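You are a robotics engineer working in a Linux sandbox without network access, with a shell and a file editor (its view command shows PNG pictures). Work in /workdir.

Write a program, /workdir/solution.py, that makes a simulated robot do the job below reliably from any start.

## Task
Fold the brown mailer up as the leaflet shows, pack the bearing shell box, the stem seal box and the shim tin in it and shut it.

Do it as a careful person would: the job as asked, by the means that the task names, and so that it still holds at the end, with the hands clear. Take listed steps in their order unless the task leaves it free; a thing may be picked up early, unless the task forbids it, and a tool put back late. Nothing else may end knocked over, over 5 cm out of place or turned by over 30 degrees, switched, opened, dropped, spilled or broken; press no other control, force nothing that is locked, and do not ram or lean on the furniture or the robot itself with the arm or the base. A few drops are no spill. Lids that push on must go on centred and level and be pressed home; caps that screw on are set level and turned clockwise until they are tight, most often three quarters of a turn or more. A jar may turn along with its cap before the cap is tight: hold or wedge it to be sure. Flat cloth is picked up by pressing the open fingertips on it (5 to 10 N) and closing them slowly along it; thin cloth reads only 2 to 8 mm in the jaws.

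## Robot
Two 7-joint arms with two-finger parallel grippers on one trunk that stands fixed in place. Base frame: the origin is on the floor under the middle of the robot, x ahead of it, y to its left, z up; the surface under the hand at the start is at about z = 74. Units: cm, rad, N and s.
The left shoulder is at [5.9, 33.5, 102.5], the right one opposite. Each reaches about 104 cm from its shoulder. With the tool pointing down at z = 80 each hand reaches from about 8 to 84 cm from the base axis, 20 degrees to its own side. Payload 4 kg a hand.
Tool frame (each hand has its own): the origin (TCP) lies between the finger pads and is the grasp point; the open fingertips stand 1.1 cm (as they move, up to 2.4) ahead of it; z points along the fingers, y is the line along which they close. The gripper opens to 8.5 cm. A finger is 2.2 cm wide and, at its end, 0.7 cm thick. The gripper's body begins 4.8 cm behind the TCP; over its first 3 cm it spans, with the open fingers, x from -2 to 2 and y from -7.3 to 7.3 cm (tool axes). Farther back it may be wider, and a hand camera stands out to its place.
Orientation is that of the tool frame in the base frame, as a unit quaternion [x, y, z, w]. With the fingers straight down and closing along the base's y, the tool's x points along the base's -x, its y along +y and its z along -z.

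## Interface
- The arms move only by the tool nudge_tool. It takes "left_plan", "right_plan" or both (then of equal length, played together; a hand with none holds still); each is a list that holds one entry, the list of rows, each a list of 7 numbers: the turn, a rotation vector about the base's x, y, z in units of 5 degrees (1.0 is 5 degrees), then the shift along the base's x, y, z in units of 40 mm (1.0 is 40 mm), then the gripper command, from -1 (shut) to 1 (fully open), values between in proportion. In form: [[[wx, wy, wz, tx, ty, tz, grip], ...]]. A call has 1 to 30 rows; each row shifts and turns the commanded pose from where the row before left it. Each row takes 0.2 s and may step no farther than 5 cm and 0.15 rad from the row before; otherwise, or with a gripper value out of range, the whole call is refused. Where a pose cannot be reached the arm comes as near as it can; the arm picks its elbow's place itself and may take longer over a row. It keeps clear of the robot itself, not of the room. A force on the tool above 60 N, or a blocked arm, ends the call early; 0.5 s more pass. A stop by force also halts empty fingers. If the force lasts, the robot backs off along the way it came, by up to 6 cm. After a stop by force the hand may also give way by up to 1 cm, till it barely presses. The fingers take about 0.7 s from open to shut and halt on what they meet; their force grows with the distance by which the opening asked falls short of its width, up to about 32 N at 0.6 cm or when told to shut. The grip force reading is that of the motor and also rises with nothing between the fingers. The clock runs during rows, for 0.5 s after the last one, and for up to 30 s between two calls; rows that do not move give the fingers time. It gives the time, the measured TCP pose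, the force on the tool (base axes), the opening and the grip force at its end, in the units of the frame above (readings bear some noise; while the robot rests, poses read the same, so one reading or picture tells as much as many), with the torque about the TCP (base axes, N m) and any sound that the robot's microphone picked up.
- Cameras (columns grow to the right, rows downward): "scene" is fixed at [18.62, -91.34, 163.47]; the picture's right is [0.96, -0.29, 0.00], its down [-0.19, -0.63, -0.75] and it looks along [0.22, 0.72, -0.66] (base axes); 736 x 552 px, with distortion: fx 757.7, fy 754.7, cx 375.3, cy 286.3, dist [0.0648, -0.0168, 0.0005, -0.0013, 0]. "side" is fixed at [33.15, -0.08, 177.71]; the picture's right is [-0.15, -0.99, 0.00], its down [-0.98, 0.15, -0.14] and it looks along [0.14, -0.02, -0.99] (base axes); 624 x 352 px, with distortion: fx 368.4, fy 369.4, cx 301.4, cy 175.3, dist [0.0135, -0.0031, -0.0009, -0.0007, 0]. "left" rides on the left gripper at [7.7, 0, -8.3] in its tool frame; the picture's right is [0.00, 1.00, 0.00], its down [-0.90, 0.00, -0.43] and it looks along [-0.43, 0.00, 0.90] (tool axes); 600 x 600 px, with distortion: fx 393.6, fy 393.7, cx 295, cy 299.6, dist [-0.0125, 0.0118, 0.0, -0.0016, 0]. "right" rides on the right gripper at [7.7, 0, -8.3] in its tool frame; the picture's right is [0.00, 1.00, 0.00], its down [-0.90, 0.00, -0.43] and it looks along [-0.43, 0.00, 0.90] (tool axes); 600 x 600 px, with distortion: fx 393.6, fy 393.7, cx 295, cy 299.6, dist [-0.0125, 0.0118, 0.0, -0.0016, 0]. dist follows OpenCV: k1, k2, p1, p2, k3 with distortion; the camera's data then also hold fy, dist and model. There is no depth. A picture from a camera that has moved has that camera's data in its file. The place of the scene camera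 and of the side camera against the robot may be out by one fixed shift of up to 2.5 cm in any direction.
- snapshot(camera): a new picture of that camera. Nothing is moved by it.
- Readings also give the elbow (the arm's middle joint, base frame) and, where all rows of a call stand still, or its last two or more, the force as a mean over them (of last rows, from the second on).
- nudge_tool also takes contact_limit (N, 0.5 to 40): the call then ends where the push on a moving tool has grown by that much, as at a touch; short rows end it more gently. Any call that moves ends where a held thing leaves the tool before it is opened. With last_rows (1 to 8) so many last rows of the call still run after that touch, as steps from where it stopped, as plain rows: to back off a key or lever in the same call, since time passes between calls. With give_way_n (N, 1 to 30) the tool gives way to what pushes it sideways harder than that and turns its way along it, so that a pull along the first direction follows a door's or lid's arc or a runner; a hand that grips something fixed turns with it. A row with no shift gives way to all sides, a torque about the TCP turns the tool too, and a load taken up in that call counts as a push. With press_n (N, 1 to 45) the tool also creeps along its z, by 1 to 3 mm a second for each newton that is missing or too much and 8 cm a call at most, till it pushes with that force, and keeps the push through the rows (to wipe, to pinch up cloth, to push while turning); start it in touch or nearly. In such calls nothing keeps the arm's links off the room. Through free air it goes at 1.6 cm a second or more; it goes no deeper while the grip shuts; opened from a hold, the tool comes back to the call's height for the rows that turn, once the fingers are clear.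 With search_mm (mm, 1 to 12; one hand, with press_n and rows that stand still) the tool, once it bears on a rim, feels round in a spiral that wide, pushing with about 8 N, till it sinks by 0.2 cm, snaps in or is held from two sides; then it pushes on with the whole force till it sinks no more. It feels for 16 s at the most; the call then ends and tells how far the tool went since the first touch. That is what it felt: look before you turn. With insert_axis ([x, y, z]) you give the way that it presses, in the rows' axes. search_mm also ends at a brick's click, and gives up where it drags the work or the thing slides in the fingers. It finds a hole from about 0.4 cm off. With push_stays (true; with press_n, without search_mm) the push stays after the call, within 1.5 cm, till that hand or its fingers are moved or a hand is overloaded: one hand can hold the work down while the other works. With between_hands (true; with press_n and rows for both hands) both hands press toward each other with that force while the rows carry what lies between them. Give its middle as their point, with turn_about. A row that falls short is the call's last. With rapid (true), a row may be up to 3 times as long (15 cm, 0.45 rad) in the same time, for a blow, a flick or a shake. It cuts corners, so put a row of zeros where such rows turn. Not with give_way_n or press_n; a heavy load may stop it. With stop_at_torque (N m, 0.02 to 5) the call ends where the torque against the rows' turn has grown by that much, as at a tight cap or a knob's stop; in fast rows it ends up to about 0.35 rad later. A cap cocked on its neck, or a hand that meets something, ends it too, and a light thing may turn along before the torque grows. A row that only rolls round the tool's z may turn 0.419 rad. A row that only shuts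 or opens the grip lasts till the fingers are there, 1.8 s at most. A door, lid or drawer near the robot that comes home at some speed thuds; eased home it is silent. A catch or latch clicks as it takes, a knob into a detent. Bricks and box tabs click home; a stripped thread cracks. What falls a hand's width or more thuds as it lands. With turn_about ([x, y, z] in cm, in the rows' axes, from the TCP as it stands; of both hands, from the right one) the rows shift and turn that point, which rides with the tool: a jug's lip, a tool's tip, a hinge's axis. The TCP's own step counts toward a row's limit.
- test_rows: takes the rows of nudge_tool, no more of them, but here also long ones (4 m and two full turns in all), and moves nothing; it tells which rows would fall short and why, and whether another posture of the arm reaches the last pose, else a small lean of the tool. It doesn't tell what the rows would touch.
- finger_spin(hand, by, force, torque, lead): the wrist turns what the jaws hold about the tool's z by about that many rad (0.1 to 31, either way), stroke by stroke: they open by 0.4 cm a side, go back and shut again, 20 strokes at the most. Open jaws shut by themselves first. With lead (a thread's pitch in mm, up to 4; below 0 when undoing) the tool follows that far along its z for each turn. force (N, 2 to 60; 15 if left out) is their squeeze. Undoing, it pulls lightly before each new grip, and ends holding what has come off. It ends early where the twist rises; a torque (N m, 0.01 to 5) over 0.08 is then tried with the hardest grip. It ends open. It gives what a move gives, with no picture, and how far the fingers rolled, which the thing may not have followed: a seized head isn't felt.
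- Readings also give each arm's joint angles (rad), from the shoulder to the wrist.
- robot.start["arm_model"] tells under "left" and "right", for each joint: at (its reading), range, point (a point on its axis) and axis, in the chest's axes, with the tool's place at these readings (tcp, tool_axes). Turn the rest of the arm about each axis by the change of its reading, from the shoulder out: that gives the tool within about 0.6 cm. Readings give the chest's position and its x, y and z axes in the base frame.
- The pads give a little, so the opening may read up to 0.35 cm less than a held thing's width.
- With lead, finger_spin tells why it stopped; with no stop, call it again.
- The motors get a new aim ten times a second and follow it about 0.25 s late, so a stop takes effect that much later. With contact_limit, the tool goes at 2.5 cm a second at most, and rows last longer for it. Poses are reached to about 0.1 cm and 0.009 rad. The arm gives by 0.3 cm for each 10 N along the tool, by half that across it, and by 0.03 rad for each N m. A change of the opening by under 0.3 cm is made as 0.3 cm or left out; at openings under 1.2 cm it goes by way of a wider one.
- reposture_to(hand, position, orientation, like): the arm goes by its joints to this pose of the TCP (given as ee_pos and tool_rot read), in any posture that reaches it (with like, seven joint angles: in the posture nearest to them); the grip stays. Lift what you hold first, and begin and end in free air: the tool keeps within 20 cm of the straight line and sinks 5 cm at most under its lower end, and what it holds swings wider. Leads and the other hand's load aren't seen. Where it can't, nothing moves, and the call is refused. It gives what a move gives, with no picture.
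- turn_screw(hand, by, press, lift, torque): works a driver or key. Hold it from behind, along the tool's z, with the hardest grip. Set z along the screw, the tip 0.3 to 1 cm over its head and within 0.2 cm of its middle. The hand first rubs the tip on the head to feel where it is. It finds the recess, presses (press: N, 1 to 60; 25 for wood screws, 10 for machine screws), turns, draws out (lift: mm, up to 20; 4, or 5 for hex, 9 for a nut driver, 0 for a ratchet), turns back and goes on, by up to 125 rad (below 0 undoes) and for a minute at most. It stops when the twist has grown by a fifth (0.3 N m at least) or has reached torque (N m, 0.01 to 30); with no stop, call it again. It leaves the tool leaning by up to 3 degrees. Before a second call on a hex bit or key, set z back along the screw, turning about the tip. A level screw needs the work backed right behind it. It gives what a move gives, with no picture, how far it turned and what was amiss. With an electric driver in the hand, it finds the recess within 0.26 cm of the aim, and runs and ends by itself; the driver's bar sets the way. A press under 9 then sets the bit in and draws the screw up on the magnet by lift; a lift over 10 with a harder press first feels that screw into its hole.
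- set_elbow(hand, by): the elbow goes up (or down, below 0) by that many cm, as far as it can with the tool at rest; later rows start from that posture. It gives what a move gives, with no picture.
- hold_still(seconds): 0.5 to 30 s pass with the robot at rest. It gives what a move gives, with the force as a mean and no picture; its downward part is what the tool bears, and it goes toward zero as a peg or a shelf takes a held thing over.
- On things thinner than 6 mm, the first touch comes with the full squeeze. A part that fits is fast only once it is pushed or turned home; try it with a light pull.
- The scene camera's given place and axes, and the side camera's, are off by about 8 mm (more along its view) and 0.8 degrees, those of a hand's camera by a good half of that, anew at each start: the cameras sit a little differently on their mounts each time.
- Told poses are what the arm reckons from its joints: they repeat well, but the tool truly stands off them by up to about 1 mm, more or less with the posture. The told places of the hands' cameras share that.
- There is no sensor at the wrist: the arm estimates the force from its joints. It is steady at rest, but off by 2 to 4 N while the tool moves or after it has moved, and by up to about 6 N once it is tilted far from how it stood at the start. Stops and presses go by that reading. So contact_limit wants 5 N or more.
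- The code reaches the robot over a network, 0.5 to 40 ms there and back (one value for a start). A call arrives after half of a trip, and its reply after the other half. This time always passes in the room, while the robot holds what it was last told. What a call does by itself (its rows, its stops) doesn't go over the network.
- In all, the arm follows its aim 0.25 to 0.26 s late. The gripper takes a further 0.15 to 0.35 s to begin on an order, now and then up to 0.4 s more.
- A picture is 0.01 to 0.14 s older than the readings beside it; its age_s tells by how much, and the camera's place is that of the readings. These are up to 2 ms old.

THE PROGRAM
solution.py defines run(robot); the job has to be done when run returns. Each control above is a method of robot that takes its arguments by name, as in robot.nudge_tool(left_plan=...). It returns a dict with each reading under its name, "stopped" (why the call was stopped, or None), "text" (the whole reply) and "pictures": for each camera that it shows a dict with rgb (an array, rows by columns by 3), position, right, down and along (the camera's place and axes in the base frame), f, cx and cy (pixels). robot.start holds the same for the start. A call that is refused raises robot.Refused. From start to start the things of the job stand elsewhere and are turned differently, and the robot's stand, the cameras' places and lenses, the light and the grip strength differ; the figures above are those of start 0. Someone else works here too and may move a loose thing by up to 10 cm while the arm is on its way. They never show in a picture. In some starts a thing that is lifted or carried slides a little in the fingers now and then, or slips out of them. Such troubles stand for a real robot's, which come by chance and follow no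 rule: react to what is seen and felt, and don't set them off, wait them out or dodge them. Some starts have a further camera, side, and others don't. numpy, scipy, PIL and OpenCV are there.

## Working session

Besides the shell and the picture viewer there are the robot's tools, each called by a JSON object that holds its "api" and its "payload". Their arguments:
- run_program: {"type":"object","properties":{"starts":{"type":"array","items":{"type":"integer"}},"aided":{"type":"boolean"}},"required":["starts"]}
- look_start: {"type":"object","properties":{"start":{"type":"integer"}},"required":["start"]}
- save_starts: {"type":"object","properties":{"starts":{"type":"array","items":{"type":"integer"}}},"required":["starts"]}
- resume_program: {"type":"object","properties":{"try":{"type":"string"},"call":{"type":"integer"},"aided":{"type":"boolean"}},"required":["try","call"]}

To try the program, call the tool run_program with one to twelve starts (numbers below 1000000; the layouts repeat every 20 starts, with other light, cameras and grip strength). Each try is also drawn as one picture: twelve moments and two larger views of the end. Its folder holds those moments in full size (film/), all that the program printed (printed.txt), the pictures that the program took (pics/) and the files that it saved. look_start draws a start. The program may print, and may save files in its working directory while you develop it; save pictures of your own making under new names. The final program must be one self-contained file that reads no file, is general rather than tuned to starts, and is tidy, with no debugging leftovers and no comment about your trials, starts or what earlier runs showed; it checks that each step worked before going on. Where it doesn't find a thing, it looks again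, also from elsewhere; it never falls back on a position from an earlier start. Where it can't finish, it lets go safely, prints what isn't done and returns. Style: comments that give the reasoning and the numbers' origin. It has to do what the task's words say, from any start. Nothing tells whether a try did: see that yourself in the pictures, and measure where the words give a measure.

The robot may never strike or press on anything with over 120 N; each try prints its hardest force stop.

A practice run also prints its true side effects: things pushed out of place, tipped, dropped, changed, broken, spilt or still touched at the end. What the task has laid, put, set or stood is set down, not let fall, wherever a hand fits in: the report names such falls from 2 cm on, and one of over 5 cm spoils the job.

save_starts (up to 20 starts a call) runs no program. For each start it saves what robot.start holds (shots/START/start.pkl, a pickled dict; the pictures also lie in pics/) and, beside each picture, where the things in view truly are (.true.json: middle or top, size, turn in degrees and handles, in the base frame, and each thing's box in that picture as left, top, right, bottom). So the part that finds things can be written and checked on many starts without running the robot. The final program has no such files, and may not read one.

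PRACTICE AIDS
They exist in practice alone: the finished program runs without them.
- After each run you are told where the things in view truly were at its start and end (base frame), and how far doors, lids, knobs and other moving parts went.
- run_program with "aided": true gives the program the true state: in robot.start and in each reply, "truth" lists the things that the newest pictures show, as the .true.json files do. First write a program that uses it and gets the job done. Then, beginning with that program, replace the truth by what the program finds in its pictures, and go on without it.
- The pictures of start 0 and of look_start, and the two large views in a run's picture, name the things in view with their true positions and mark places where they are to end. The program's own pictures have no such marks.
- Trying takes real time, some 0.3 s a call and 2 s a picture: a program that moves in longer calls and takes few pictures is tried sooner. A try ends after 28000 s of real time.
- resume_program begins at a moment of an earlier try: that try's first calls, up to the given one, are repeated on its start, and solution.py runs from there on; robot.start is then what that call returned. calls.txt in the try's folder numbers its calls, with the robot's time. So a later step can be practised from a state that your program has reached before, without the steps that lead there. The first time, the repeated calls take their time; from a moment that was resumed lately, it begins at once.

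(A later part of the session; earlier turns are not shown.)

{"api": "run_program", "payload": {"starts": [110,111,112,113,114,115,116,117,118,119], "aided": true}}

```text
start 110: the program ran to its end; ended at 21 s after 4 calls; force stops 0; side effects: none; picture: runs/076_start110/film.png
truly, at the start (base frame, cm): brown mailer middle [37.9, -15.1, 74.1], turned -75.0 degrees; bearing shell box middle [43.6, -42.1, 74.8], turned 7.0 degrees; brown mailer inside top [38.2, -15.0, 74.3], turned -75.0 degrees; stem seal box middle [53.8, 16.7, 74.8], turned -77.0 degrees; shim tin middle [33.0, -41.0, 74.8], turned 71.0 degrees; brown mailer left outer wall middle [34.3, -1.8, 74.1], turned to 0.0 degrees (shut 90.0, open 0.0); brown mailer left wall top middle [33.3, 1.9, 74.1], turned to 0.0 degrees (shut 90.0, open 0.0); brown mailer left back ear middle [43.7, -0.3, 74.1], turned to 0.0 degrees (shut 90.0, open 0.0); brown mailer left inner wall middle [32.3, 5.5, 74.1], turned to 0.0 degrees (shut 90.0, open 0.0); brown mailer left front ear middle [25.4, -5.2, 74.1], turned to -0.0 degrees (shut 90.0, open 0.0); brown mailer back wall middle [47.1, -12.6, 74.1], turned to 0.0 degrees (shut 90.0, open 0.0); brown mailer left lid wing middle [53.2, 1.3, 74.1], turned to 0.0 degrees (shut 90.0, open 0.0); brown mailer front wall middle [28.6, -17.6, 74.1], turned to 0.0 degrees (shut 90.0, open 0.0); brown mailer lid middle [56.2, -10.1, 74.1], turned to -0.0 degrees (shut 90.0, open 0.0); brown mailer right back ear middle [50.3, -24.9, 74.1], turned to 0.0 degrees (shut 90.0, open 0.0); brown mailer right outer wall middle [41.4, -28.4, 74.1], turned to 0.0 degrees (shut 90.0, open 0.0)
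truly, at the end (base frame, cm): brown mailer middle [37.9, -15.1, 74.1], turned -75.0 degrees; bearing shell box middle [43.6, -42.1, 74.8], turned 7.0 degrees; brown mailer inside top [38.2, -15.0, 74.3], turned -75.0 degrees; stem seal box middle [53.8, 16.7, 74.8], turned -77.0 degrees; shim tin middle [33.0, -41.0, 74.8], turned 71.0 degrees; brown mailer right outer wall middle [41.4, -28.4, 74.1], turned to 0.0 degrees (shut 90.0, open 0.0); brown mailer front wall middle [28.6, -17.6, 74.1], turned to 0.0 degrees (shut 90.0, open 0.0); brown mailer right front ear middle [32.0, -29.9, 74.1], turned to 0.0 degrees (shut 90.0, open 0.0); brown mailer right wall top middle [42.4, -32.1, 74.1], turned to 0.0 degrees (shut 90.0, open 0.0); brown mailer back wall middle [47.1, -12.6, 74.1], turned to 0.0 degrees (shut 90.0, open 0.0); brown mailer right back ear middle [50.3, -24.9, 74.1], turned to 0.0 degrees (shut 90.0, open 0.0); brown mailer right inner wall middle [43.4, -35.7, 74.1], turned to 0.0 degrees (shut 90.0, open 0.0); brown mailer left inner wall middle [32.3, 5.5, 74.1], turned to 0.0 degrees (shut 90.0, open 0.0); brown mailer left front ear middle [25.4, -5.2, 74.1], turned to -0.0 degrees (shut 90.0, open 0.0); brown mailer left wall top middle [33.3, 1.9, 74.1], turned to 0.0 degrees (shut 90.0, open 0.0); brown mailer left outer wall middle [34.3, -1.8, 74.1], turned to 0.0 degrees (shut 90.0, open 0.0)
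truly, parts that move: brown mailer left outer wall turns from 90 (shut) to 0 (open) degrees: 0 at the start, 0 to 0 on the way, 0 at the end; brown mailer left wall top turns from 90 (shut) to 0 (open) degrees: 0 at the start, 0 to 0 on the way, 0 at the end; brown mailer left back ear turns from 90 (shut) to 0 (open) degrees: 0 at the start, 0 to 0 on the way, 0 at the end; brown mailer left inner wall turns from 90 (shut) to 0 (open) degrees: 0 at the start, 0 to 0 on the way, 0 at the end; brown mailer left front ear turns from 90 (shut) to 0 (open) degrees: -0 at the start, -0 to -0 on the way, -0 at the end; brown mailer back wall turns from 90 (shut) to 0 (open) degrees: 0 at the start, 0 to 0 on the way, 0 at the end; brown mailer left lid wing turns from 90 (shut) to 0 (open) degrees: 0 at the start, 0 to 0 on the way, 0 at the end; brown mailer front wall turns from 90 (shut) to 0 (open) degrees: 0 at the start, 0 to 0 on the way, 0 at the end

start 111: the program ran to its end; ended at 12 s after 4 calls; force stops 0; side effects: none; picture: runs/076_start111/film.png
truly, at the start (base frame, cm): brown mailer middle [42.0, -12.3, 74.1], turned -69.0 degrees; bearing shell box middle [62.9, -30.6, 74.8], turned 147.0 degrees; brown mailer inside top [42.4, -12.2, 74.3], turned -69.0 degrees; stem seal box middle [51.9, 23.5, 74.8], turned 111.0 degrees; shim tin middle [58.3, -40.0, 74.8], turned -162.0 degrees; brown mailer left lid wing middle [55.5, 5.6, 74.1], turned to 0.0 degrees (shut 90.0, open 0.0); brown mailer right inner wall middle [49.8, -32.2, 74.1], turned to 0.0 degrees (shut 90.0, open 0.0); brown mailer right wall top middle [48.4, -28.7, 74.1], turned to 0.0 degrees (shut 90.0, open 0.0); brown mailer right front ear middle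 [37.8, -27.7, 74.1], turned to -0.0 degrees (shut 90.0, open 0.0); brown mailer right outer wall middle [47.0, -25.2, 74.1], turned to 0.0 degrees (shut 90.0, open 0.0); brown mailer left back ear middle [46.2, 3.0, 74.1], turned to 0.0 degrees (shut 90.0, open 0.0); brown mailer lid middle [59.7, -5.4, 74.1], turned to -0.0 degrees (shut 90.0, open 0.0); brown mailer back wall middle [51.0, -8.8, 74.1], turned to -0.0 degrees (shut 90.0, open 0.0); brown mailer tuck flap middle [68.2, -2.1, 74.1], turned to -0.0 degrees (shut 90.0, open 0.0); brown mailer right back ear middle [55.5, -20.8, 74.1], turned to 0.0 degrees (shut 90.0, open 0.0); brown mailer left outer wall middle [37.0, 0.5, 74.1], turned to 0.0 degrees (shut 90.0, open 0.0)
truly, at the end (base frame, cm): brown mailer middle [42.0, -12.3, 74.1], turned -69.0 degrees; bearing shell box middle [62.9, -30.6, 74.8], turned 147.0 degrees; brown mailer inside top [42.4, -12.2, 74.3], turned -69.0 degrees; stem seal box middle [51.9, 23.5, 74.8], turned 111.0 degrees; shim tin middle [58.3, -40.0, 74.8], turned -162.0 degrees; brown mailer right front ear middle [37.8, -27.7, 74.1], turned to -0.0 degrees (shut 90.0, open 0.0); brown mailer front wall middle [33.1, -15.8, 74.1], turned to 0.0 degrees (shut 90.0, open 0.0); brown mailer right outer wall middle [47.0, -25.2, 74.1], turned to 0.0 degrees (shut 90.0, open 0.0); brown mailer right wall top middle [48.4, -28.7, 74.1], turned to 0.0 degrees (shut 90.0, open 0.0); brown mailer left inner wall middle [34.2, 7.5, 74.1], turned to 0.0 degrees (shut 90.0, open 0.0); brown mailer right inner wall middle [49.8, -32.2, 74.1], turned to 0.0 degrees (shut 90.0, open 0.0); brown mailer left wall top middle [35.6, 4.1, 74.1], turned to 0.0 degrees (shut 90.0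, open 0.0); brown mailer right back ear middle [55.5, -20.8, 74.1], turned to 0.0 degrees (shut 90.0, open 0.0); brown mailer left front ear middle [28.5, -3.9, 74.1], turned to -0.0 degrees (shut 90.0, open 0.0); brown mailer back wall middle [51.0, -8.8, 74.1], turned to -0.0 degrees (shut 90.0, open 0.0); brown mailer left back ear middle [46.2, 3.0, 74.1], turned to 0.0 degrees (shut 90.0, open 0.0)
truly, parts that move: brown mailer left lid wing turns from 90 (shut) to 0 (open) degrees: 0 at the start, 0 to 0 on the way, 0 at the end; brown mailer right inner wall turns from 90 (shut) to 0 (open) degrees: 0 at the start, 0 to 0 on the way, 0 at the end; brown mailer right wall top turns from 90 (shut) to 0 (open) degrees: 0 at the start, 0 to 0 on the way, 0 at the end; brown mailer right front ear turns from 90 (shut) to 0 (open) degrees: -0 at the start, -0 to -0 on the way, -0 at the end; brown mailer right outer wall turns from 90 (shut) to 0 (open) degrees: 0 at the start, 0 to 0 on the way, 0 at the end; brown mailer left back ear turns from 90 (shut) to 0 (open) degrees: 0 at the start, 0 to 0 on the way, 0 at the end; brown mailer lid turns from 90 (shut) to 0 (open) degrees: -0 at the start, -0 to -0 on the way, -0 at the end; brown mailer back wall turns from 90 (shut) to 0 (open) degrees: -0 at the start, -0 to -0 on the way, -0 at the end

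start 112: the program ran to its end; ended at 21 s after 4 calls; force stops 0; side effects: none; picture: runs/076_start112/film.png
truly, at the start (base frame, cm): brown mailer middle [44.9, -22.4, 74.1], turned -97.0 degrees; bearing shell box middle [54.2, -45.9, 74.8], turned -30.0 degrees; brown mailer inside top [45.3, -22.4, 74.3], turned -97.0 degrees; stem seal box middle [58.2, 20.9, 74.8], turned 17.0 degrees; shim tin middle [63.5, -44.2, 74.8], turned 5.0 degrees; brown mailer right inner wall middle [42.2, -43.5, 74.1], turned to 0.0 degrees (shut 90.0, open 0.0); brown mailer right wall top middle [42.7, -39.8, 74.1], turned to 0.0 degrees (shut 90.0, open 0.0); brown mailer right outer wall middle [43.2, -36.1, 74.1], turned to 0.0 degrees (shut 90.0, open 0.0); brown mailer left front ear middle [37.2, -8.5, 74.1], turned to -0.0 degrees (shut 90.0, open 0.0); brown mailer right front ear middle [33.9, -33.8, 74.1], turned to -0.0 degrees (shut 90.0, open 0.0); brown mailer left inner wall middle [47.6, -1.2, 74.1], turned to 0.0 degrees (shut 90.0, open 0.0); brown mailer left wall top middle [47.2, -4.9, 74.1], turned to 0.0 degrees (shut 90.0, open 0.0); brown mailer left outer wall middle [46.7, -8.7, 74.1], turned to 0.0 degrees (shut 90.0, open 0.0); brown mailer right back ear middle [52.7, -36.2, 74.1], turned to 0.0 degrees (shut 90.0, open 0.0); brown mailer front wall middle [35.4, -21.2, 74.1], turned to 0.0 degrees (shut 90.0, open 0.0); brown mailer left back ear middle [55.9, -10.9, 74.1], turned to 0.0 degrees (shut 90.0, open 0.0)
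truly, at the end (base frame, cm): brown mailer middle [44.9, -22.4, 74.1], turned -97.0 degrees; bearing shell box middle [54.2, -45.9, 74.8], turned -30.0 degrees; brown mailer inside top [45.3, -22.4, 74.3], turned -97.0 degrees; stem seal box middle [58.2, 20.9, 74.8], turned 17.0 degrees; shim tin middle [63.5, -44.2, 74.8], turned 5.0 degrees; brown mailer front wall middle [35.4, -21.2, 74.1], turned to 0.0 degrees (shut 90.0, open 0.0); brown mailer right front ear middle [33.9, -33.8, 74.1], turned to -0.0 degrees (shut 90.0, open 0.0); brown mailer left front ear middle [37.2, -8.5, 74.1], turned to -0.0 degrees (shut 90.0, open 0.0); brown mailer right outer wall middle [43.2, -36.1, 74.1], turned to 0.0 degrees (shut 90.0, open 0.0); brown mailer left outer wall middle [46.7, -8.7, 74.1], turned to 0.0 degrees (shut 90.0, open 0.0); brown mailer back wall middle [54.5, -23.6, 74.1], turned to -0.0 degrees (shut 90.0, open 0.0); brown mailer right wall top middle [42.7, -39.8, 74.1], turned to 0.0 degrees (shut 90.0, open 0.0); brown mailer left wall top middle [47.2, -4.9, 74.1], turned to 0.0 degrees (shut 90.0, open 0.0); brown mailer right back ear middle [52.7, -36.2, 74.1], turned to 0.0 degrees (shut 90.0, open 0.0); brown mailer right inner wall middle [42.2, -43.5, 74.1], turned to 0.0 degrees (shut 90.0, open 0.0); brown mailer left back ear middle [55.9, -10.9, 74.1], turned to 0.0 degrees (shut 90.0, open 0.0)
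truly, parts that move: brown mailer right inner wall turns from 90 (shut) to 0 (open) degrees: 0 at the start, 0 to 0 on the way, 0 at the end; brown mailer right wall top turns from 90 (shut) to 0 (open) degrees: 0 at the start, 0 to 0 on the way, 0 at the end; brown mailer right outer wall turns from 90 (shut) to 0 (open) degrees: 0 at the start, 0 to 0 on the way, 0 at the end; brown mailer left front ear turns from 90 (shut) to 0 (open) degrees: -0 at the start, -0 to -0 on the way, -0 at the end; brown mailer right front ear turns from 90 (shut) to 0 (open) degrees: -0 at the start, -0 to -0 on the way, -0 at the end; brown mailer left inner wall turns from 90 (shut) to 0 (open) degrees: 0 at the start, 0 to 0 on the way, 0 at the end; brown mailer left wall top turns from 90 (shut) to 0 (open) degrees: 0 at the start, 0 to 0 on the way, 0 at the end; brown mailer left outer wall turns from 90 (shut) to 0 (open) degrees: 0 at the start, 0 to 0 on the way, 0 at the end

start 113: the program ran to its end; ended at 4 s after 4 calls; force stops 0; side effects: none; picture: runs/076_start113/film.png
truly, at the start (base frame, cm): brown mailer middle [56.3, 6.7, 74.1], turned -99.0 degrees; bearing shell box middle [66.8, -29.2, 74.8], turned 166.0 degrees; brown mailer inside top [56.7, 6.7, 74.3], turned -99.0 degrees; stem seal box middle [72.5, 31.4, 74.8], turned -86.0 degrees; shim tin middle [56.4, -34.4, 74.8], turned -159.0 degrees; brown mailer left front ear middle [48.9, 20.8, 74.1], turned to -0.0 degrees (shut 90.0, open 0.0); brown mailer left outer wall middle [58.4, 20.4, 74.1], turned to 0.0 degrees (shut 90.0, open 0.0); brown mailer left wall top middle [59.0, 24.1, 74.1], turned to 0.0 degrees (shut 90.0, open 0.0); brown mailer right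 inner wall middle [53.1, -14.3, 74.1], turned to 0.0 degrees (shut 90.0, open 0.0); brown mailer left inner wall middle [59.5, 27.8, 74.1], turned to 0.0 degrees (shut 90.0, open 0.0); brown mailer front wall middle [46.8, 8.2, 74.1], turned to 0.0 degrees (shut 90.0, open 0.0); brown mailer right wall top middle [53.6, -10.7, 74.1], turned to 0.0 degrees (shut 90.0, open 0.0); brown mailer left back ear middle [67.6, 17.9, 74.1], turned to 0.0 degrees (shut 90.0, open 0.0); brown mailer right outer wall middle [54.2, -6.9, 74.1], turned to 0.0 degrees (shut 90.0, open 0.0); brown mailer right front ear middle [45.0, -4.4, 74.1], turned to -0.0 degrees (shut 90.0, open 0.0); brown mailer back wall middle [65.8, 5.3, 74.1], turned to -0.0 degrees (shut 90.0, open 0.0)
truly, at the end (base frame, cm): brown mailer middle [56.3, 6.7, 74.1], turned -99.0 degrees; bearing shell box middle [66.8, -29.2, 74.8], turned 166.0 degrees; brown mailer inside top [56.7, 6.7, 74.3], turned -99.0 degrees; stem seal box middle [72.5, 31.4, 74.8], turned -86.0 degrees; shim tin middle [56.4, -34.4, 74.8], turned -159.0 degrees; brown mailer left front ear middle [48.9, 20.8, 74.1], turned to -0.0 degrees (shut 90.0, open 0.0); brown mailer front wall middle [46.8, 8.2, 74.1], turned to 0.0 degrees (shut 90.0, open 0.0); brown mailer right inner wall middle [53.1, -14.3, 74.1], turned to 0.0 degrees (shut 90.0, open 0.0); brown mailer right front ear middle [45.0, -4.4, 74.1], turned to -0.0 degrees (shut 90.0, open 0.0); brown mailer right wall top middle [53.6, -10.7, 74.1], turned to 0.0 degrees (shut 90.0, open 0.0); brown mailer left outer wall middle [58.4, 20.4, 74.1], turned to 0.0 degrees (shut 90.0, open 0.0); brown mailer left wall top middle [59.0, 24.1, 74.1], turned to 0.0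 degrees (shut 90.0, open 0.0); brown mailer right outer wall middle [54.2, -6.9, 74.1], turned to 0.0 degrees (shut 90.0, open 0.0); brown mailer left inner wall middle [59.5, 27.8, 74.1], turned to 0.0 degrees (shut 90.0, open 0.0); brown mailer right back ear middle [63.7, -7.3, 74.1], turned to 0.0 degrees (shut 90.0, open 0.0); brown mailer left back ear middle [67.6, 17.9, 74.1], turned to 0.0 degrees (shut 90.0, open 0.0)
truly, parts that move: brown mailer left front ear turns from 90 (shut) to 0 (open) degrees: -0 at the start, -0 to -0 on the way, -0 at the end; brown mailer left outer wall turns from 90 (shut) to 0 (open) degrees: 0 at the start, 0 to 0 on the way, 0 at the end; brown mailer left wall top turns from 90 (shut) to 0 (open) degrees: 0 at the start, 0 to 0 on the way, 0 at the end; brown mailer right inner wall turns from 90 (shut) to 0 (open) degrees: 0 at the start, 0 to 0 on the way, 0 at the end; brown mailer left inner wall turns from 90 (shut) to 0 (open) degrees: 0 at the start, 0 to 0 on the way, 0 at the end; brown mailer front wall turns from 90 (shut) to 0 (open) degrees: 0 at the start, 0 to 0 on the way, 0 at the end; brown mailer right wall top turns from 90 (shut) to 0 (open) degrees: 0 at the start, 0 to 0 on the way, 0 at the end; brown mailer left back ear turns from 90 (shut) to 0 (open) degrees: 0 at the start, 0 to 0 on the way, 0 at the end

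start 114: the program ran to its end; ended at 6 s after 4 calls; force stops 0; side effects: none; picture: runs/076_start114/film.png
truly, at the start (base frame, cm): brown mailer middle [46.4, -3.1, 74.1], turned -99.0 degrees; bearing shell box middle [69.5, -24.4, 74.8], turned 64.0 degrees; brown mailer inside top [46.8, -3.2, 74.3], turned -99.0 degrees; stem seal box middle [70.6, 28.3, 74.8], turned -132.0 degrees; shim tin middle [73.0, -34.0, 74.8], turned -93.0 degrees; brown mailer right inner wall middle [43.1, -24.2, 74.1], turned to 0.0 degrees (shut 90.0, open 0.0); brown mailer left outer wall middle [48.5, 10.5, 74.1], turned to 0.0 degrees (shut 90.0, open 0.0); brown mailer left wall top middle [49.1, 14.3, 74.1], turned to 0.0 degrees (shut 90.0, open 0.0); brown mailer left front ear middle [39.0, 11.0, 74.1], turned to -0.0 degrees (shut 90.0, open 0.0); brown mailer right wall top middle [43.7, -20.5, 74.1], turned to 0.0 degrees (shut 90.0, open 0.0); brown mailer left inner wall middle [49.7, 18.0, 74.1], turned to 0.0 degrees (shut 90.0, open 0.0); brown mailer right outer wall middle [44.2, -16.7, 74.1], turned to 0.0 degrees (shut 90.0, open 0.0); brown mailer right back ear middle [53.8, -17.2, 74.1], turned to 0.0 degrees (shut 90.0, open 0.0); brown mailer left back ear middle [57.7, 8.0, 74.1], turned to 0.0 degrees (shut 90.0, open 0.0); brown mailer front wall middle [36.9, -1.6, 74.1], turned to 0.0 degrees (shut 90.0, open 0.0); brown mailer right front ear middle [35.1, -14.2, 74.1], turned to -0.0 degrees (shut 90.0, open 0.0)
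truly, at the end (base frame, cm): brown mailer middle [46.4, -3.1, 74.1], turned -99.0 degrees; bearing shell box middle [69.5, -24.4, 74.8], turned 64.0 degrees; brown mailer inside top [46.8, -3.2, 74.3], turned -99.0 degrees; stem seal box middle [70.6, 28.3, 74.8], turned -132.0 degrees; shim tin middle [73.0, -34.0, 74.8], turned -93.0 degrees; brown mailer right inner wall middle [43.1, -24.2, 74.1], turned to 0.0 degrees (shut 90.0, open 0.0); brown mailer right wall top middle [43.7, -20.5, 74.1], turned to 0.0 degrees (shut 90.0, open 0.0); brown mailer right front ear middle [35.1, -14.2, 74.1], turned to -0.0 degrees (shut 90.0, open 0.0); brown mailer right outer wall middle [44.2, -16.7, 74.1], turned to 0.0 degrees (shut 90.0, open 0.0); brown mailer left front ear middle [39.0, 11.0, 74.1], turned to -0.0 degrees (shut 90.0, open 0.0); brown mailer left inner wall middle [49.7, 18.0, 74.1], turned to 0.0 degrees (shut 90.0, open 0.0); brown mailer left wall top middle [49.1, 14.3, 74.1], turned to 0.0 degrees (shut 90.0, open 0.0); brown mailer left outer wall middle [48.5, 10.5, 74.1], turned to 0.0 degrees (shut 90.0, open 0.0); brown mailer right back ear middle [53.8, -17.2, 74.1], turned to 0.0 degrees (shut 90.0, open 0.0); brown mailer front wall middle [36.9, -1.6, 74.1], turned to 0.0 degrees (shut 90.0, open 0.0); brown mailer left back ear middle [57.7, 8.0, 74.1], turned to 0.0 degrees (shut 90.0, open 0.0)
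truly, parts that move: brown mailer right inner wall turns from 90 (shut) to 0 (open) degrees: 0 at the start, 0 to 0 on the way, 0 at the end; brown mailer left outer wall turns from 90 (shut) to 0 (open) degrees: 0 at the start, 0 to 0 on the way, 0 at the end; brown mailer left wall top turns from 90 (shut) to 0 (open) degrees: 0 at the start, 0 to 0 on the way, 0 at the end; brown mailer left front ear turns from 90 (shut) to 0 (open) degrees: -0 at the start, -0 to -0 on the way, -0 at the end; brown mailer right wall top turns from 90 (shut) to 0 (open) degrees: 0 at the start, 0 to 0 on the way, 0 at the end; brown mailer left inner wall turns from 90 (shut) to 0 (open) degrees: 0 at the start, 0 to 0 on the way, 0 at the end; brown mailer right outer wall turns from 90 (shut) to 0 (open) degrees: 0 at the start, 0 to 0 on the way, 0 at the end; brown mailer right back ear turns from 90 (shut) to 0 (open) degrees: 0 at the start, 0 to 0 on the way, 0 at the end

start 115: the program ran to its end; ended at 5 s after 4 calls; force stops 0; side effects: none; picture: runs/076_start115/film.png
truly, at the start (base frame, cm): brown mailer middle [54.3, -0.3, 74.1], turned -117.0 degrees; bearing shell box middle [70.2, -27.5, 74.8], turned -124.0 degrees; brown mailer inside top [54.6, -0.4, 74.3], turned -117.0 degrees; stem seal box middle [72.4, 27.7, 74.8], turned -139.0 degrees; shim tin middle [69.1, -37.9, 74.8], turned 11.0 degrees; brown mailer left front ear middle [51.5, 15.4, 74.1], turned to -0.0 degrees (shut 90.0, open 0.0); brown mailer right inner wall middle [44.7, -19.3, 74.1], turned to 0.0 degrees (shut 90.0, open 0.0); brown mailer left wall top middle [62.1, 15.5, 74.1], turned to 0.0 degrees (shut 90.0, open 0.0); brown mailer left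 outer wall middle [60.4, 12.1, 74.1], turned to 0.0 degrees (shut 90.0, open 0.0); brown mailer left inner wall middle [63.8, 18.8, 74.1], turned to 0.0 degrees (shut 90.0, open 0.0); brown mailer right wall top middle [46.4, -16.0, 74.1], turned to 0.0 degrees (shut 90.0, open 0.0); brown mailer right outer wall middle [48.1, -12.6, 74.1], turned to 0.0 degrees (shut 90.0, open 0.0); brown mailer right back ear middle [57.0, -15.9, 74.1], turned to 0.0 degrees (shut 90.0, open 0.0); brown mailer front wall middle [45.7, 4.0, 74.1], turned to 0.0 degrees (shut 90.0, open 0.0); brown mailer right lid wing middle [66.1, -19.3, 74.1], turned to 0.0 degrees (shut 90.0, open 0.0); brown mailer right front ear middle [40.1, -7.4, 74.1], turned to -0.0 degrees (shut 90.0, open 0.0)
truly, at the end (base frame, cm): brown mailer middle [54.3, -0.3, 74.1], turned -117.0 degrees; bearing shell box middle [70.2, -27.5, 74.8], turned -124.0 degrees; brown mailer inside top [54.6, -0.4, 74.3], turned -117.0 degrees; stem seal box middle [72.4, 27.7, 74.8], turned -139.0 degrees; shim tin middle [69.1, -37.9, 74.8], turned 11.0 degrees; brown mailer right inner wall middle [44.7, -19.3, 74.1], turned to 0.0 degrees (shut 90.0, open 0.0); brown mailer right wall top middle [46.4, -16.0, 74.1], turned to 0.0 degrees (shut 90.0, open 0.0); brown mailer right front ear middle [40.1, -7.4, 74.1], turned to -0.0 degrees (shut 90.0, open 0.0); brown mailer right outer wall middle [48.1, -12.6, 74.1], turned to 0.0 degrees (shut 90.0, open 0.0); brown mailer left front ear middle [51.5, 15.4, 74.1], turned to -0.0 degrees (shut 90.0, open 0.0); brown mailer front wall middle [45.7, 4.0, 74.1], turned to 0.0 degrees (shut 90.0, open 0.0); brown mailer right back ear middle [57.0, -15.9, 74.1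], turned to 0.0 degrees (shut 90.0, open 0.0); brown mailer left outer wall middle [60.4, 12.1, 74.1], turned to 0.0 degrees (shut 90.0, open 0.0); brown mailer left wall top middle [62.1, 15.5, 74.1], turned to 0.0 degrees (shut 90.0, open 0.0); brown mailer left inner wall middle [63.8, 18.8, 74.1], turned to 0.0 degrees (shut 90.0, open 0.0); brown mailer right lid wing middle [66.1, -19.3, 74.1], turned to 0.0 degrees (shut 90.0, open 0.0)
truly, parts that move: brown mailer left front ear turns from 90 (shut) to 0 (open) degrees: -0 at the start, -0 to -0 on the way, -0 at the end; brown mailer right inner wall turns from 90 (shut) to 0 (open) degrees: 0 at the start, 0 to 0 on the way, 0 at the end; brown mailer left wall top turns from 90 (shut) to 0 (open) degrees: 0 at the start, 0 to 0 on the way, 0 at the end; brown mailer left outer wall turns from 90 (shut) to 0 (open) degrees: 0 at the start, 0 to 0 on the way, 0 at the end; brown mailer left inner wall turns from 90 (shut) to 0 (open) degrees: 0 at the start, 0 to 0 on the way, 0 at the end; brown mailer right wall top turns from 90 (shut) to 0 (open) degrees: 0 at the start, 0 to 0 on the way, 0 at the end; brown mailer right outer wall turns from 90 (shut) to 0 (open) degrees: 0 at the start, 0 to 0 on the way, 0 at the end; brown mailer right back ear turns from 90 (shut) to 0 (open) degrees: 0 at the start, 0 to 0 on the way, 0 at the end

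start 116: the program ran to its end; ended at 5 s after 4 calls; force stops 0; side effects: none; picture: runs/076_start116/film.png
truly, at the start (base frame, cm): brown mailer middle [49.2, 6.4, 74.1], turned -56.0 degrees; bearing shell box middle [48.3, -29.4, 74.8], turned -146.0 degrees; brown mailer inside top [49.5, 6.6, 74.3], turned -56.0 degrees; stem seal box middle [55.4, 37.1, 74.8], turned -24.0 degrees; shim tin middle [67.6, -38.8, 74.8], turned -36.0 degrees; brown mailer left back ear middle [49.8, 22.3, 74.1], turned to 0.0 degrees (shut 90.0, open 0.0); brown mailer left outer wall middle [41.4, 17.8, 74.1], turned to 0.0 degrees (shut 90.0, open 0.0); brown mailer left lid wing middle [58.3, 26.9, 74.1], turned to 0.0 degrees (shut 90.0, open 0.0); brown mailer left wall top middle [39.3, 20.9, 74.1], turned to 0.0 degrees (shut 90.0, open 0.0); brown mailer left inner wall middle [37.2, 24.0, 74.1], turned to 0.0 degrees (shut 90.0, open 0.0); brown mailer right front ear middle [48.5, -9.5, 74.1], turned to -0.0 degrees (shut 90.0, open 0.0); brown mailer back wall middle [57.1, 11.8, 74.1], turned to -0.0 degrees (shut 90.0, open 0.0); brown mailer right inner wall middle [61.2, -11.2, 74.1], turned to 0.0 degrees (shut 90.0, open 0.0); brown mailer right wall top middle [59.1, -8.1, 74.1], turned to 0.0 degrees (shut 90.0, open 0.0); brown mailer lid middle [64.9, 17.1, 74.1], turned to -0.0 degrees (shut 90.0, open 0.0); brown mailer right outer wall middle [56.9, -5.0, 74.1], turned to 0.0 degrees (shut 90.0, open 0.0)
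truly, at the end (base frame, cm): brown mailer middle [49.2, 6.4, 74.1], turned -56.0 degrees; bearing shell box middle [48.3, -29.4, 74.8], turned -146.0 degrees; brown mailer inside top [49.5, 6.6, 74.3], turned -56.0 degrees; stem seal box middle [55.4, 37.1, 74.8], turned -24.0 degrees; shim tin middle [67.6, -38.8, 74.8], turned -36.0 degrees; brown mailer left inner wall middle [37.2, 24.0, 74.1], turned to 0.0 degrees (shut 90.0, open 0.0); brown mailer left wall top middle [39.3, 20.9, 74.1], turned to 0.0 degrees (shut 90.0, open 0.0); brown mailer left outer wall middle [41.4, 17.8, 74.1], turned to 0.0 degrees (shut 90.0, open 0.0); brown mailer left front ear middle [34.2, 11.6, 74.1], turned to -0.0 degrees (shut 90.0, open 0.0); brown mailer left back ear middle [49.8, 22.3, 74.1], turned to 0.0 degrees (shut 90.0, open 0.0); brown mailer right front ear middle [48.5, -9.5, 74.1], turned to -0.0 degrees (shut 90.0, open 0.0); brown mailer front wall middle [41.3, 1.0, 74.1], turned to 0.0 degrees (shut 90.0, open 0.0); brown mailer left lid wing middle [58.3, 26.9, 74.1], turned to 0.0 degrees (shut 90.0, open 0.0); brown mailer back wall middle [57.1, 11.8, 74.1], turned to -0.0 degrees (shut 90.0, open 0.0); brown mailer right wall top middle [59.1, -8.1, 74.1], turned to 0.0 degrees (shut 90.0, open 0.0); brown mailer right outer wall middle [56.9, -5.0, 74.1], turned to 0.0 degrees (shut 90.0, open 0.0)
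truly, parts that move: brown mailer left back ear turns from 90 (shut) to 0 (open) degrees: 0 at the start, 0 to 0 on the way, 0 at the end; brown mailer left outer wall turns from 90 (shut) to 0 (open) degrees: 0 at the start, 0 to 0 on the way, 0 at the end; brown mailer left lid wing turns from 90 (shut) to 0 (open) degrees: 0 at the start, 0 to 0 on the way, 0 at the end; brown mailer left wall top turns from 90 (shut) to 0 (open) degrees: 0 at the start, 0 to 0 on the way, 0 at the end; brown mailer left inner wall turns from 90 (shut) to 0 (open) degrees: 0 at the start, 0 to 0 on the way, 0 at the end; brown mailer right front ear turns from 90 (shut) to 0 (open) degrees: -0 at the start, -0 to -0 on the way, -0 at the end; brown mailer back wall turns from 90 (shut) to 0 (open) degrees: -0 at the start, -0 to -0 on the way, -0 at the end; brown mailer right inner wall turns from 90 (shut) to 0 (open) degrees: 0 at the start, 0 to 0 on the way, 0 at the end

start 117: the program ran to its end; ended at 6 s after 4 calls; force stops 0; side effects: none; picture: runs/076_start117/film.png
truly, at the start (base frame, cm): brown mailer middle [46.8, -8.3, 74.1], turned -110.0 degrees; bearing shell box middle [57.2, -41.1, 74.8], turned 148.0 degrees; brown mailer inside top [47.2, -8.4, 74.3], turned -110.0 degrees; stem seal box middle [67.5, 10.9, 74.8], turned 49.0 degrees; shim tin middle [70.3, -31.2, 74.8], turned 4.0 degrees; brown mailer left wall top middle [52.7, 8.3, 74.1], turned to 0.0 degrees (shut 90.0, open 0.0); brown mailer left inner wall middle [53.9, 11.8, 74.1], turned to 0.0 degrees (shut 90.0, open 0.0); brown mailer left outer wall middle [51.4, 4.7, 74.1], turned to 0.0 degrees (shut 90.0, open 0.0); brown mailer left back ear middle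 [60.0, 0.6, 74.1], turned to 0.0 degrees (shut 90.0, open 0.0); brown mailer left front ear middle [42.1, 6.9, 74.1], turned to -0.0 degrees (shut 90.0, open 0.0); brown mailer right back ear middle [51.5, -23.5, 74.1], turned to 0.0 degrees (shut 90.0, open 0.0); brown mailer right inner wall middle [39.7, -28.4, 74.1], turned to 0.0 degrees (shut 90.0, open 0.0); brown mailer right wall top middle [40.9, -24.9, 74.1], turned to 0.0 degrees (shut 90.0, open 0.0); brown mailer right outer wall middle [42.2, -21.3, 74.1], turned to 0.0 degrees (shut 90.0, open 0.0); brown mailer right lid wing middle [60.8, -25.8, 74.1], turned to 0.0 degrees (shut 90.0, open 0.0); brown mailer left lid wing middle [68.7, -3.6, 74.1], turned to 0.0 degrees (shut 90.0, open 0.0)
truly, at the end (base frame, cm): brown mailer middle [46.8, -8.3, 74.1], turned -110.0 degrees; bearing shell box middle [57.2, -41.1, 74.8], turned 148.0 degrees; brown mailer inside top [47.2, -8.4, 74.3], turned -110.0 degrees; stem seal box middle [67.5, 10.9, 74.8], turned 49.0 degrees; shim tin middle [70.3, -31.2, 74.8], turned 4.0 degrees; brown mailer right wall top middle [40.9, -24.9, 74.1], turned to 0.0 degrees (shut 90.0, open 0.0); brown mailer right front ear middle [33.6, -17.2, 74.1], turned to -0.0 degrees (shut 90.0, open 0.0); brown mailer right outer wall middle [42.2, -21.3, 74.1], turned to 0.0 degrees (shut 90.0, open 0.0); brown mailer right inner wall middle [39.7, -28.4, 74.1], turned to 0.0 degrees (shut 90.0, open 0.0); brown mailer right back ear middle [51.5, -23.5, 74.1], turned to 0.0 degrees (shut 90.0, open 0.0); brown mailer left front ear middle [42.1, 6.9, 74.1], turned to -0.0 degrees (shut 90.0, open 0.0); brown mailer front wall middle [37.8, -5.1, 74.1], turned to 0.0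 degrees (shut 90.0, open 0.0); brown mailer left inner wall middle [53.9, 11.8, 74.1], turned to 0.0 degrees (shut 90.0, open 0.0); brown mailer left wall top middle [52.7, 8.3, 74.1], turned to 0.0 degrees (shut 90.0, open 0.0); brown mailer back wall middle [55.9, -11.5, 74.1], turned to -0.0 degrees (shut 90.0, open 0.0); brown mailer left outer wall middle [51.4, 4.7, 74.1], turned to 0.0 degrees (shut 90.0, open 0.0)
truly, parts that move: brown mailer left wall top turns from 90 (shut) to 0 (open) degrees: 0 at the start, 0 to 0 on the way, 0 at the end; brown mailer left inner wall turns from 90 (shut) to 0 (open) degrees: 0 at the start, 0 to 0 on the way, 0 at the end; brown mailer left outer wall turns from 90 (shut) to 0 (open) degrees: 0 at the start, 0 to 0 on the way, 0 at the end; brown mailer left back ear turns from 90 (shut) to 0 (open) degrees: 0 at the start, 0 to 0 on the way, 0 at the end; brown mailer left front ear turns from 90 (shut) to 0 (open) degrees: -0 at the start, -0 to -0 on the way, -0 at the end; brown mailer right back ear turns from 90 (shut) to 0 (open) degrees: 0 at the start, 0 to 0 on the way, 0 at the end; brown mailer right inner wall turns from 90 (shut) to 0 (open) degrees: 0 at the start, 0 to 0 on the way, 0 at the end; brown mailer right wall top turns from 90 (shut) to 0 (open) degrees: 0 at the start, 0 to 0 on the way, 0 at the end

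start 118: the program ran to its end; ended at 19 s after 4 calls; force stops 0; side effects: none; picture: runs/076_start118/film.png
truly, at the start (base frame, cm): brown mailer middle [41.6, -7.9, 74.1], turned -65.0 degrees; bearing shell box middle [46.1, -35.5, 74.8], turned 16.0 degrees; brown mailer inside top [41.9, -7.7, 74.3], turned -65.0 degrees; stem seal box middle [35.7, 26.4, 74.8], turned -37.0 degrees; shim tin middle [60.5, -27.4, 74.8], turned 150.0 degrees; brown mailer right inner wall middle [50.7, -27.2, 74.1], turned to 0.0 degrees (shut 90.0, open 0.0); brown mailer right wall top middle [49.1, -23.8, 74.1], turned to 0.0 degrees (shut 90.0, open 0.0); brown mailer left lid wing middle [53.7, 10.9, 74.1], turned to 0.0 degrees (shut 90.0, open 0.0); brown mailer lid middle [58.8, 0.3, 74.1], turned to -0.0 degrees (shut 90.0, open 0.0); brown mailer left back ear middle [44.6, 7.7, 74.1], turned to 0.0 degrees (shut 90.0, open 0.0); brown mailer right front ear middle [38.5, -23.5, 74.1], turned to -0.0 degrees (shut 90.0, open 0.0); brown mailer back wall middle [50.3, -3.8, 74.1], turned to -0.0 degrees (shut 90.0, open 0.0); brown mailer right outer wall middle [47.5, -20.4, 74.1], turned to 0.0 degrees (shut 90.0, open 0.0); brown mailer tuck flap middle [67.0, 4.2, 74.1], turned to -0.0 degrees (shut 90.0, open 0.0); brown mailer left outer wall middle [35.6, 4.5, 74.1], turned to 0.0 degrees (shut 90.0, open 0.0); brown mailer left wall top middle [34.0, 8.0, 74.1], turned to 0.0 degrees (shut 90.0, open 0.0)
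truly, at the end (base frame, cm): brown mailer middle [41.6, -7.9, 74.1], turned -65.0 degrees; bearing shell box middle [46.1, -35.5, 74.8], turned 16.0 degrees; brown mailer inside top [41.9, -7.7, 74.3], turned -65.0 degrees; stem seal box middle [35.7, 26.4, 74.8], turned -37.0 degrees; shim tin middle [60.5, -27.4, 74.8], turned 150.0 degrees; brown mailer right front ear middle [38.5, -23.5, 74.1], turned to -0.0 degrees (shut 90.0, open 0.0); brown mailer front wall middle [32.9, -12.0, 74.1], turned to 0.0 degrees (shut 90.0, open 0.0); brown mailer left inner wall middle [32.4, 11.3, 74.1], turned to 0.0 degrees (shut 90.0, open 0.0); brown mailer right outer wall middle [47.5, -20.4, 74.1], turned to 0.0 degrees (shut 90.0, open 0.0); brown mailer right wall top middle [49.1, -23.8, 74.1], turned to 0.0 degrees (shut 90.0, open 0.0); brown mailer left wall top middle [34.0, 8.0, 74.1], turned to 0.0 degrees (shut 90.0, open 0.0); brown mailer right inner wall middle [50.7, -27.2, 74.1], turned to 0.0 degrees (shut 90.0, open 0.0); brown mailer left back ear middle [44.6, 7.7, 74.1], turned to 0.0 degrees (shut 90.0, open 0.0); brown mailer left outer wall middle [35.6, 4.5, 74.1], turned to 0.0 degrees (shut 90.0, open 0.0); brown mailer right back ear middle [55.6, -15.4, 74.1], turned to 0.0 degrees (shut 90.0, open 0.0); brown mailer left lid wing middle [53.7, 10.9, 74.1], turned to 0.0 degrees (shut 90.0, open 0.0)
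truly, parts that move: brown mailer right inner wall turns from 90 (shut) to 0 (open) degrees: 0 at the start, 0 to 0 on the way, 0 at the end; brown mailer right wall top turns from 90 (shut) to 0 (open) degrees: 0 at the start, 0 to 0 on the way, 0 at the end; brown mailer left lid wing turns from 90 (shut) to 0 (open) degrees: 0 at the start, 0 to 0 on the way, 0 at the end; brown mailer lid turns from 90 (shut) to 0 (open) degrees: -0 at the start, -0 to -0 on the way, -0 at the end; brown mailer left back ear turns from 90 (shut) to 0 (open) degrees: 0 at the start, 0 to 0 on the way, 0 at the end; brown mailer right front ear turns from 90 (shut) to 0 (open) degrees: -0 at the start, -0 to -0 on the way, -0 at the end; brown mailer back wall turns from 90 (shut) to 0 (open) degrees: -0 at the start, -0 to -0 on the way, -0 at the end; brown mailer right outer wall turns from 90 (shut) to 0 (open) degrees: 0 at the start, 0 to 0 on the way, 0 at the end

start 119: the program ran to its end; ended at 20 s after 4 calls; force stops 0; side effects: none; picture: runs/076_start119/film.png
truly, at the start (base frame, cm): brown mailer middle [45.2, -11.3, 74.1], turned -78.0 degrees; bearing shell box middle [51.6, -51.7, 74.8], turned -38.0 degrees; brown mailer inside top [45.6, -11.2, 74.3], turned -78.0 degrees; stem seal box middle [53.1, 18.0, 74.8], turned 118.0 degrees; shim tin middle [59.1, -38.4, 74.8], turned 107.0 degrees; brown mailer left back ear middle [51.9, 3.2, 74.1], turned to 0.0 degrees (shut 90.0, open 0.0); brown mailer right inner wall middle [49.6, -32.1, 74.1], turned to 0.0 degrees (shut 90.0, open 0.0); brown mailer left lid wing middle [61.5, 4.2, 74.1], turned to 0.0 degrees (shut 90.0, open 0.0); brown mailer back wall middle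 [54.6, -9.3, 74.1], turned to -0.0 degrees (shut 90.0, open 0.0); brown mailer left outer wall middle [42.4, 2.2, 74.1], turned to 0.0 degrees (shut 90.0, open 0.0); brown mailer right wall top middle [48.9, -28.5, 74.1], turned to 0.0 degrees (shut 90.0, open 0.0); brown mailer lid middle [63.9, -7.3, 74.1], turned to -0.0 degrees (shut 90.0, open 0.0); brown mailer left wall top middle [41.6, 5.9, 74.1], turned to 0.0 degrees (shut 90.0, open 0.0); brown mailer left inner wall middle [40.8, 9.6, 74.1], turned to 0.0 degrees (shut 90.0, open 0.0); brown mailer right outer wall middle [48.1, -24.8, 74.1], turned to 0.0 degrees (shut 90.0, open 0.0); brown mailer right front ear middle [38.6, -25.7, 74.1], turned to -0.0 degrees (shut 90.0, open 0.0)
truly, at the end (base frame, cm): brown mailer middle [45.2, -11.3, 74.1], turned -78.0 degrees; bearing shell box middle [51.6, -51.7, 74.8], turned -38.0 degrees; brown mailer inside top [45.6, -11.2, 74.3], turned -78.0 degrees; stem seal box middle [53.1, 18.0, 74.8], turned 118.0 degrees; shim tin middle [59.1, -38.4, 74.8], turned 107.0 degrees; brown mailer right front ear middle [38.6, -25.7, 74.1], turned to -0.0 degrees (shut 90.0, open 0.0); brown mailer front wall middle [35.9, -13.2, 74.1], turned to 0.0 degrees (shut 90.0, open 0.0); brown mailer right outer wall middle [48.1, -24.8, 74.1], turned to 0.0 degrees (shut 90.0, open 0.0); brown mailer left inner wall middle [40.8, 9.6, 74.1], turned to 0.0 degrees (shut 90.0, open 0.0); brown mailer right wall top middle [48.9, -28.5, 74.1], turned to 0.0 degrees (shut 90.0, open 0.0); brown mailer right inner wall middle [49.6, -32.1, 74.1], turned to 0.0 degrees (shut 90.0, open 0.0); brown mailer left wall top middle [41.6, 5.9, 74.1], turned to 0.0 degrees (shut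 90.0, open 0.0); brown mailer left outer wall middle [42.4, 2.2, 74.1], turned to 0.0 degrees (shut 90.0, open 0.0); brown mailer right back ear middle [57.1, -21.8, 74.1], turned to 0.0 degrees (shut 90.0, open 0.0); brown mailer left front ear middle [33.3, -0.7, 74.1], turned to -0.0 degrees (shut 90.0, open 0.0); brown mailer back wall middle [54.6, -9.3, 74.1], turned to -0.0 degrees (shut 90.0, open 0.0)
truly, parts that move: brown mailer left back ear turns from 90 (shut) to 0 (open) degrees: 0 at the start, 0 to 0 on the way, 0 at the end; brown mailer right inner wall turns from 90 (shut) to 0 (open) degrees: 0 at the start, 0 to 0 on the way, 0 at the end; brown mailer left lid wing turns from 90 (shut) to 0 (open) degrees: 0 at the start, 0 to 0 on the way, 0 at the end; brown mailer back wall turns from 90 (shut) to 0 (open) degrees: -0 at the start, -0 to -0 on the way, -0 at the end; brown mailer left outer wall turns from 90 (shut) to 0 (open) degrees: 0 at the start, 0 to 0 on the way, 0 at the end; brown mailer right wall top turns from 90 (shut) to 0 (open) degrees: 0 at the start, 0 to 0 on the way, 0 at the end; brown mailer lid turns from 90 (shut) to 0 (open) degrees: -0 at the start, -0 to -0 on the way, -0 at the end; brown mailer left wall top turns from 90 (shut) to 0 (open) degrees: 0 at the start, 0 to 0 on the way, 0 at the end
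```

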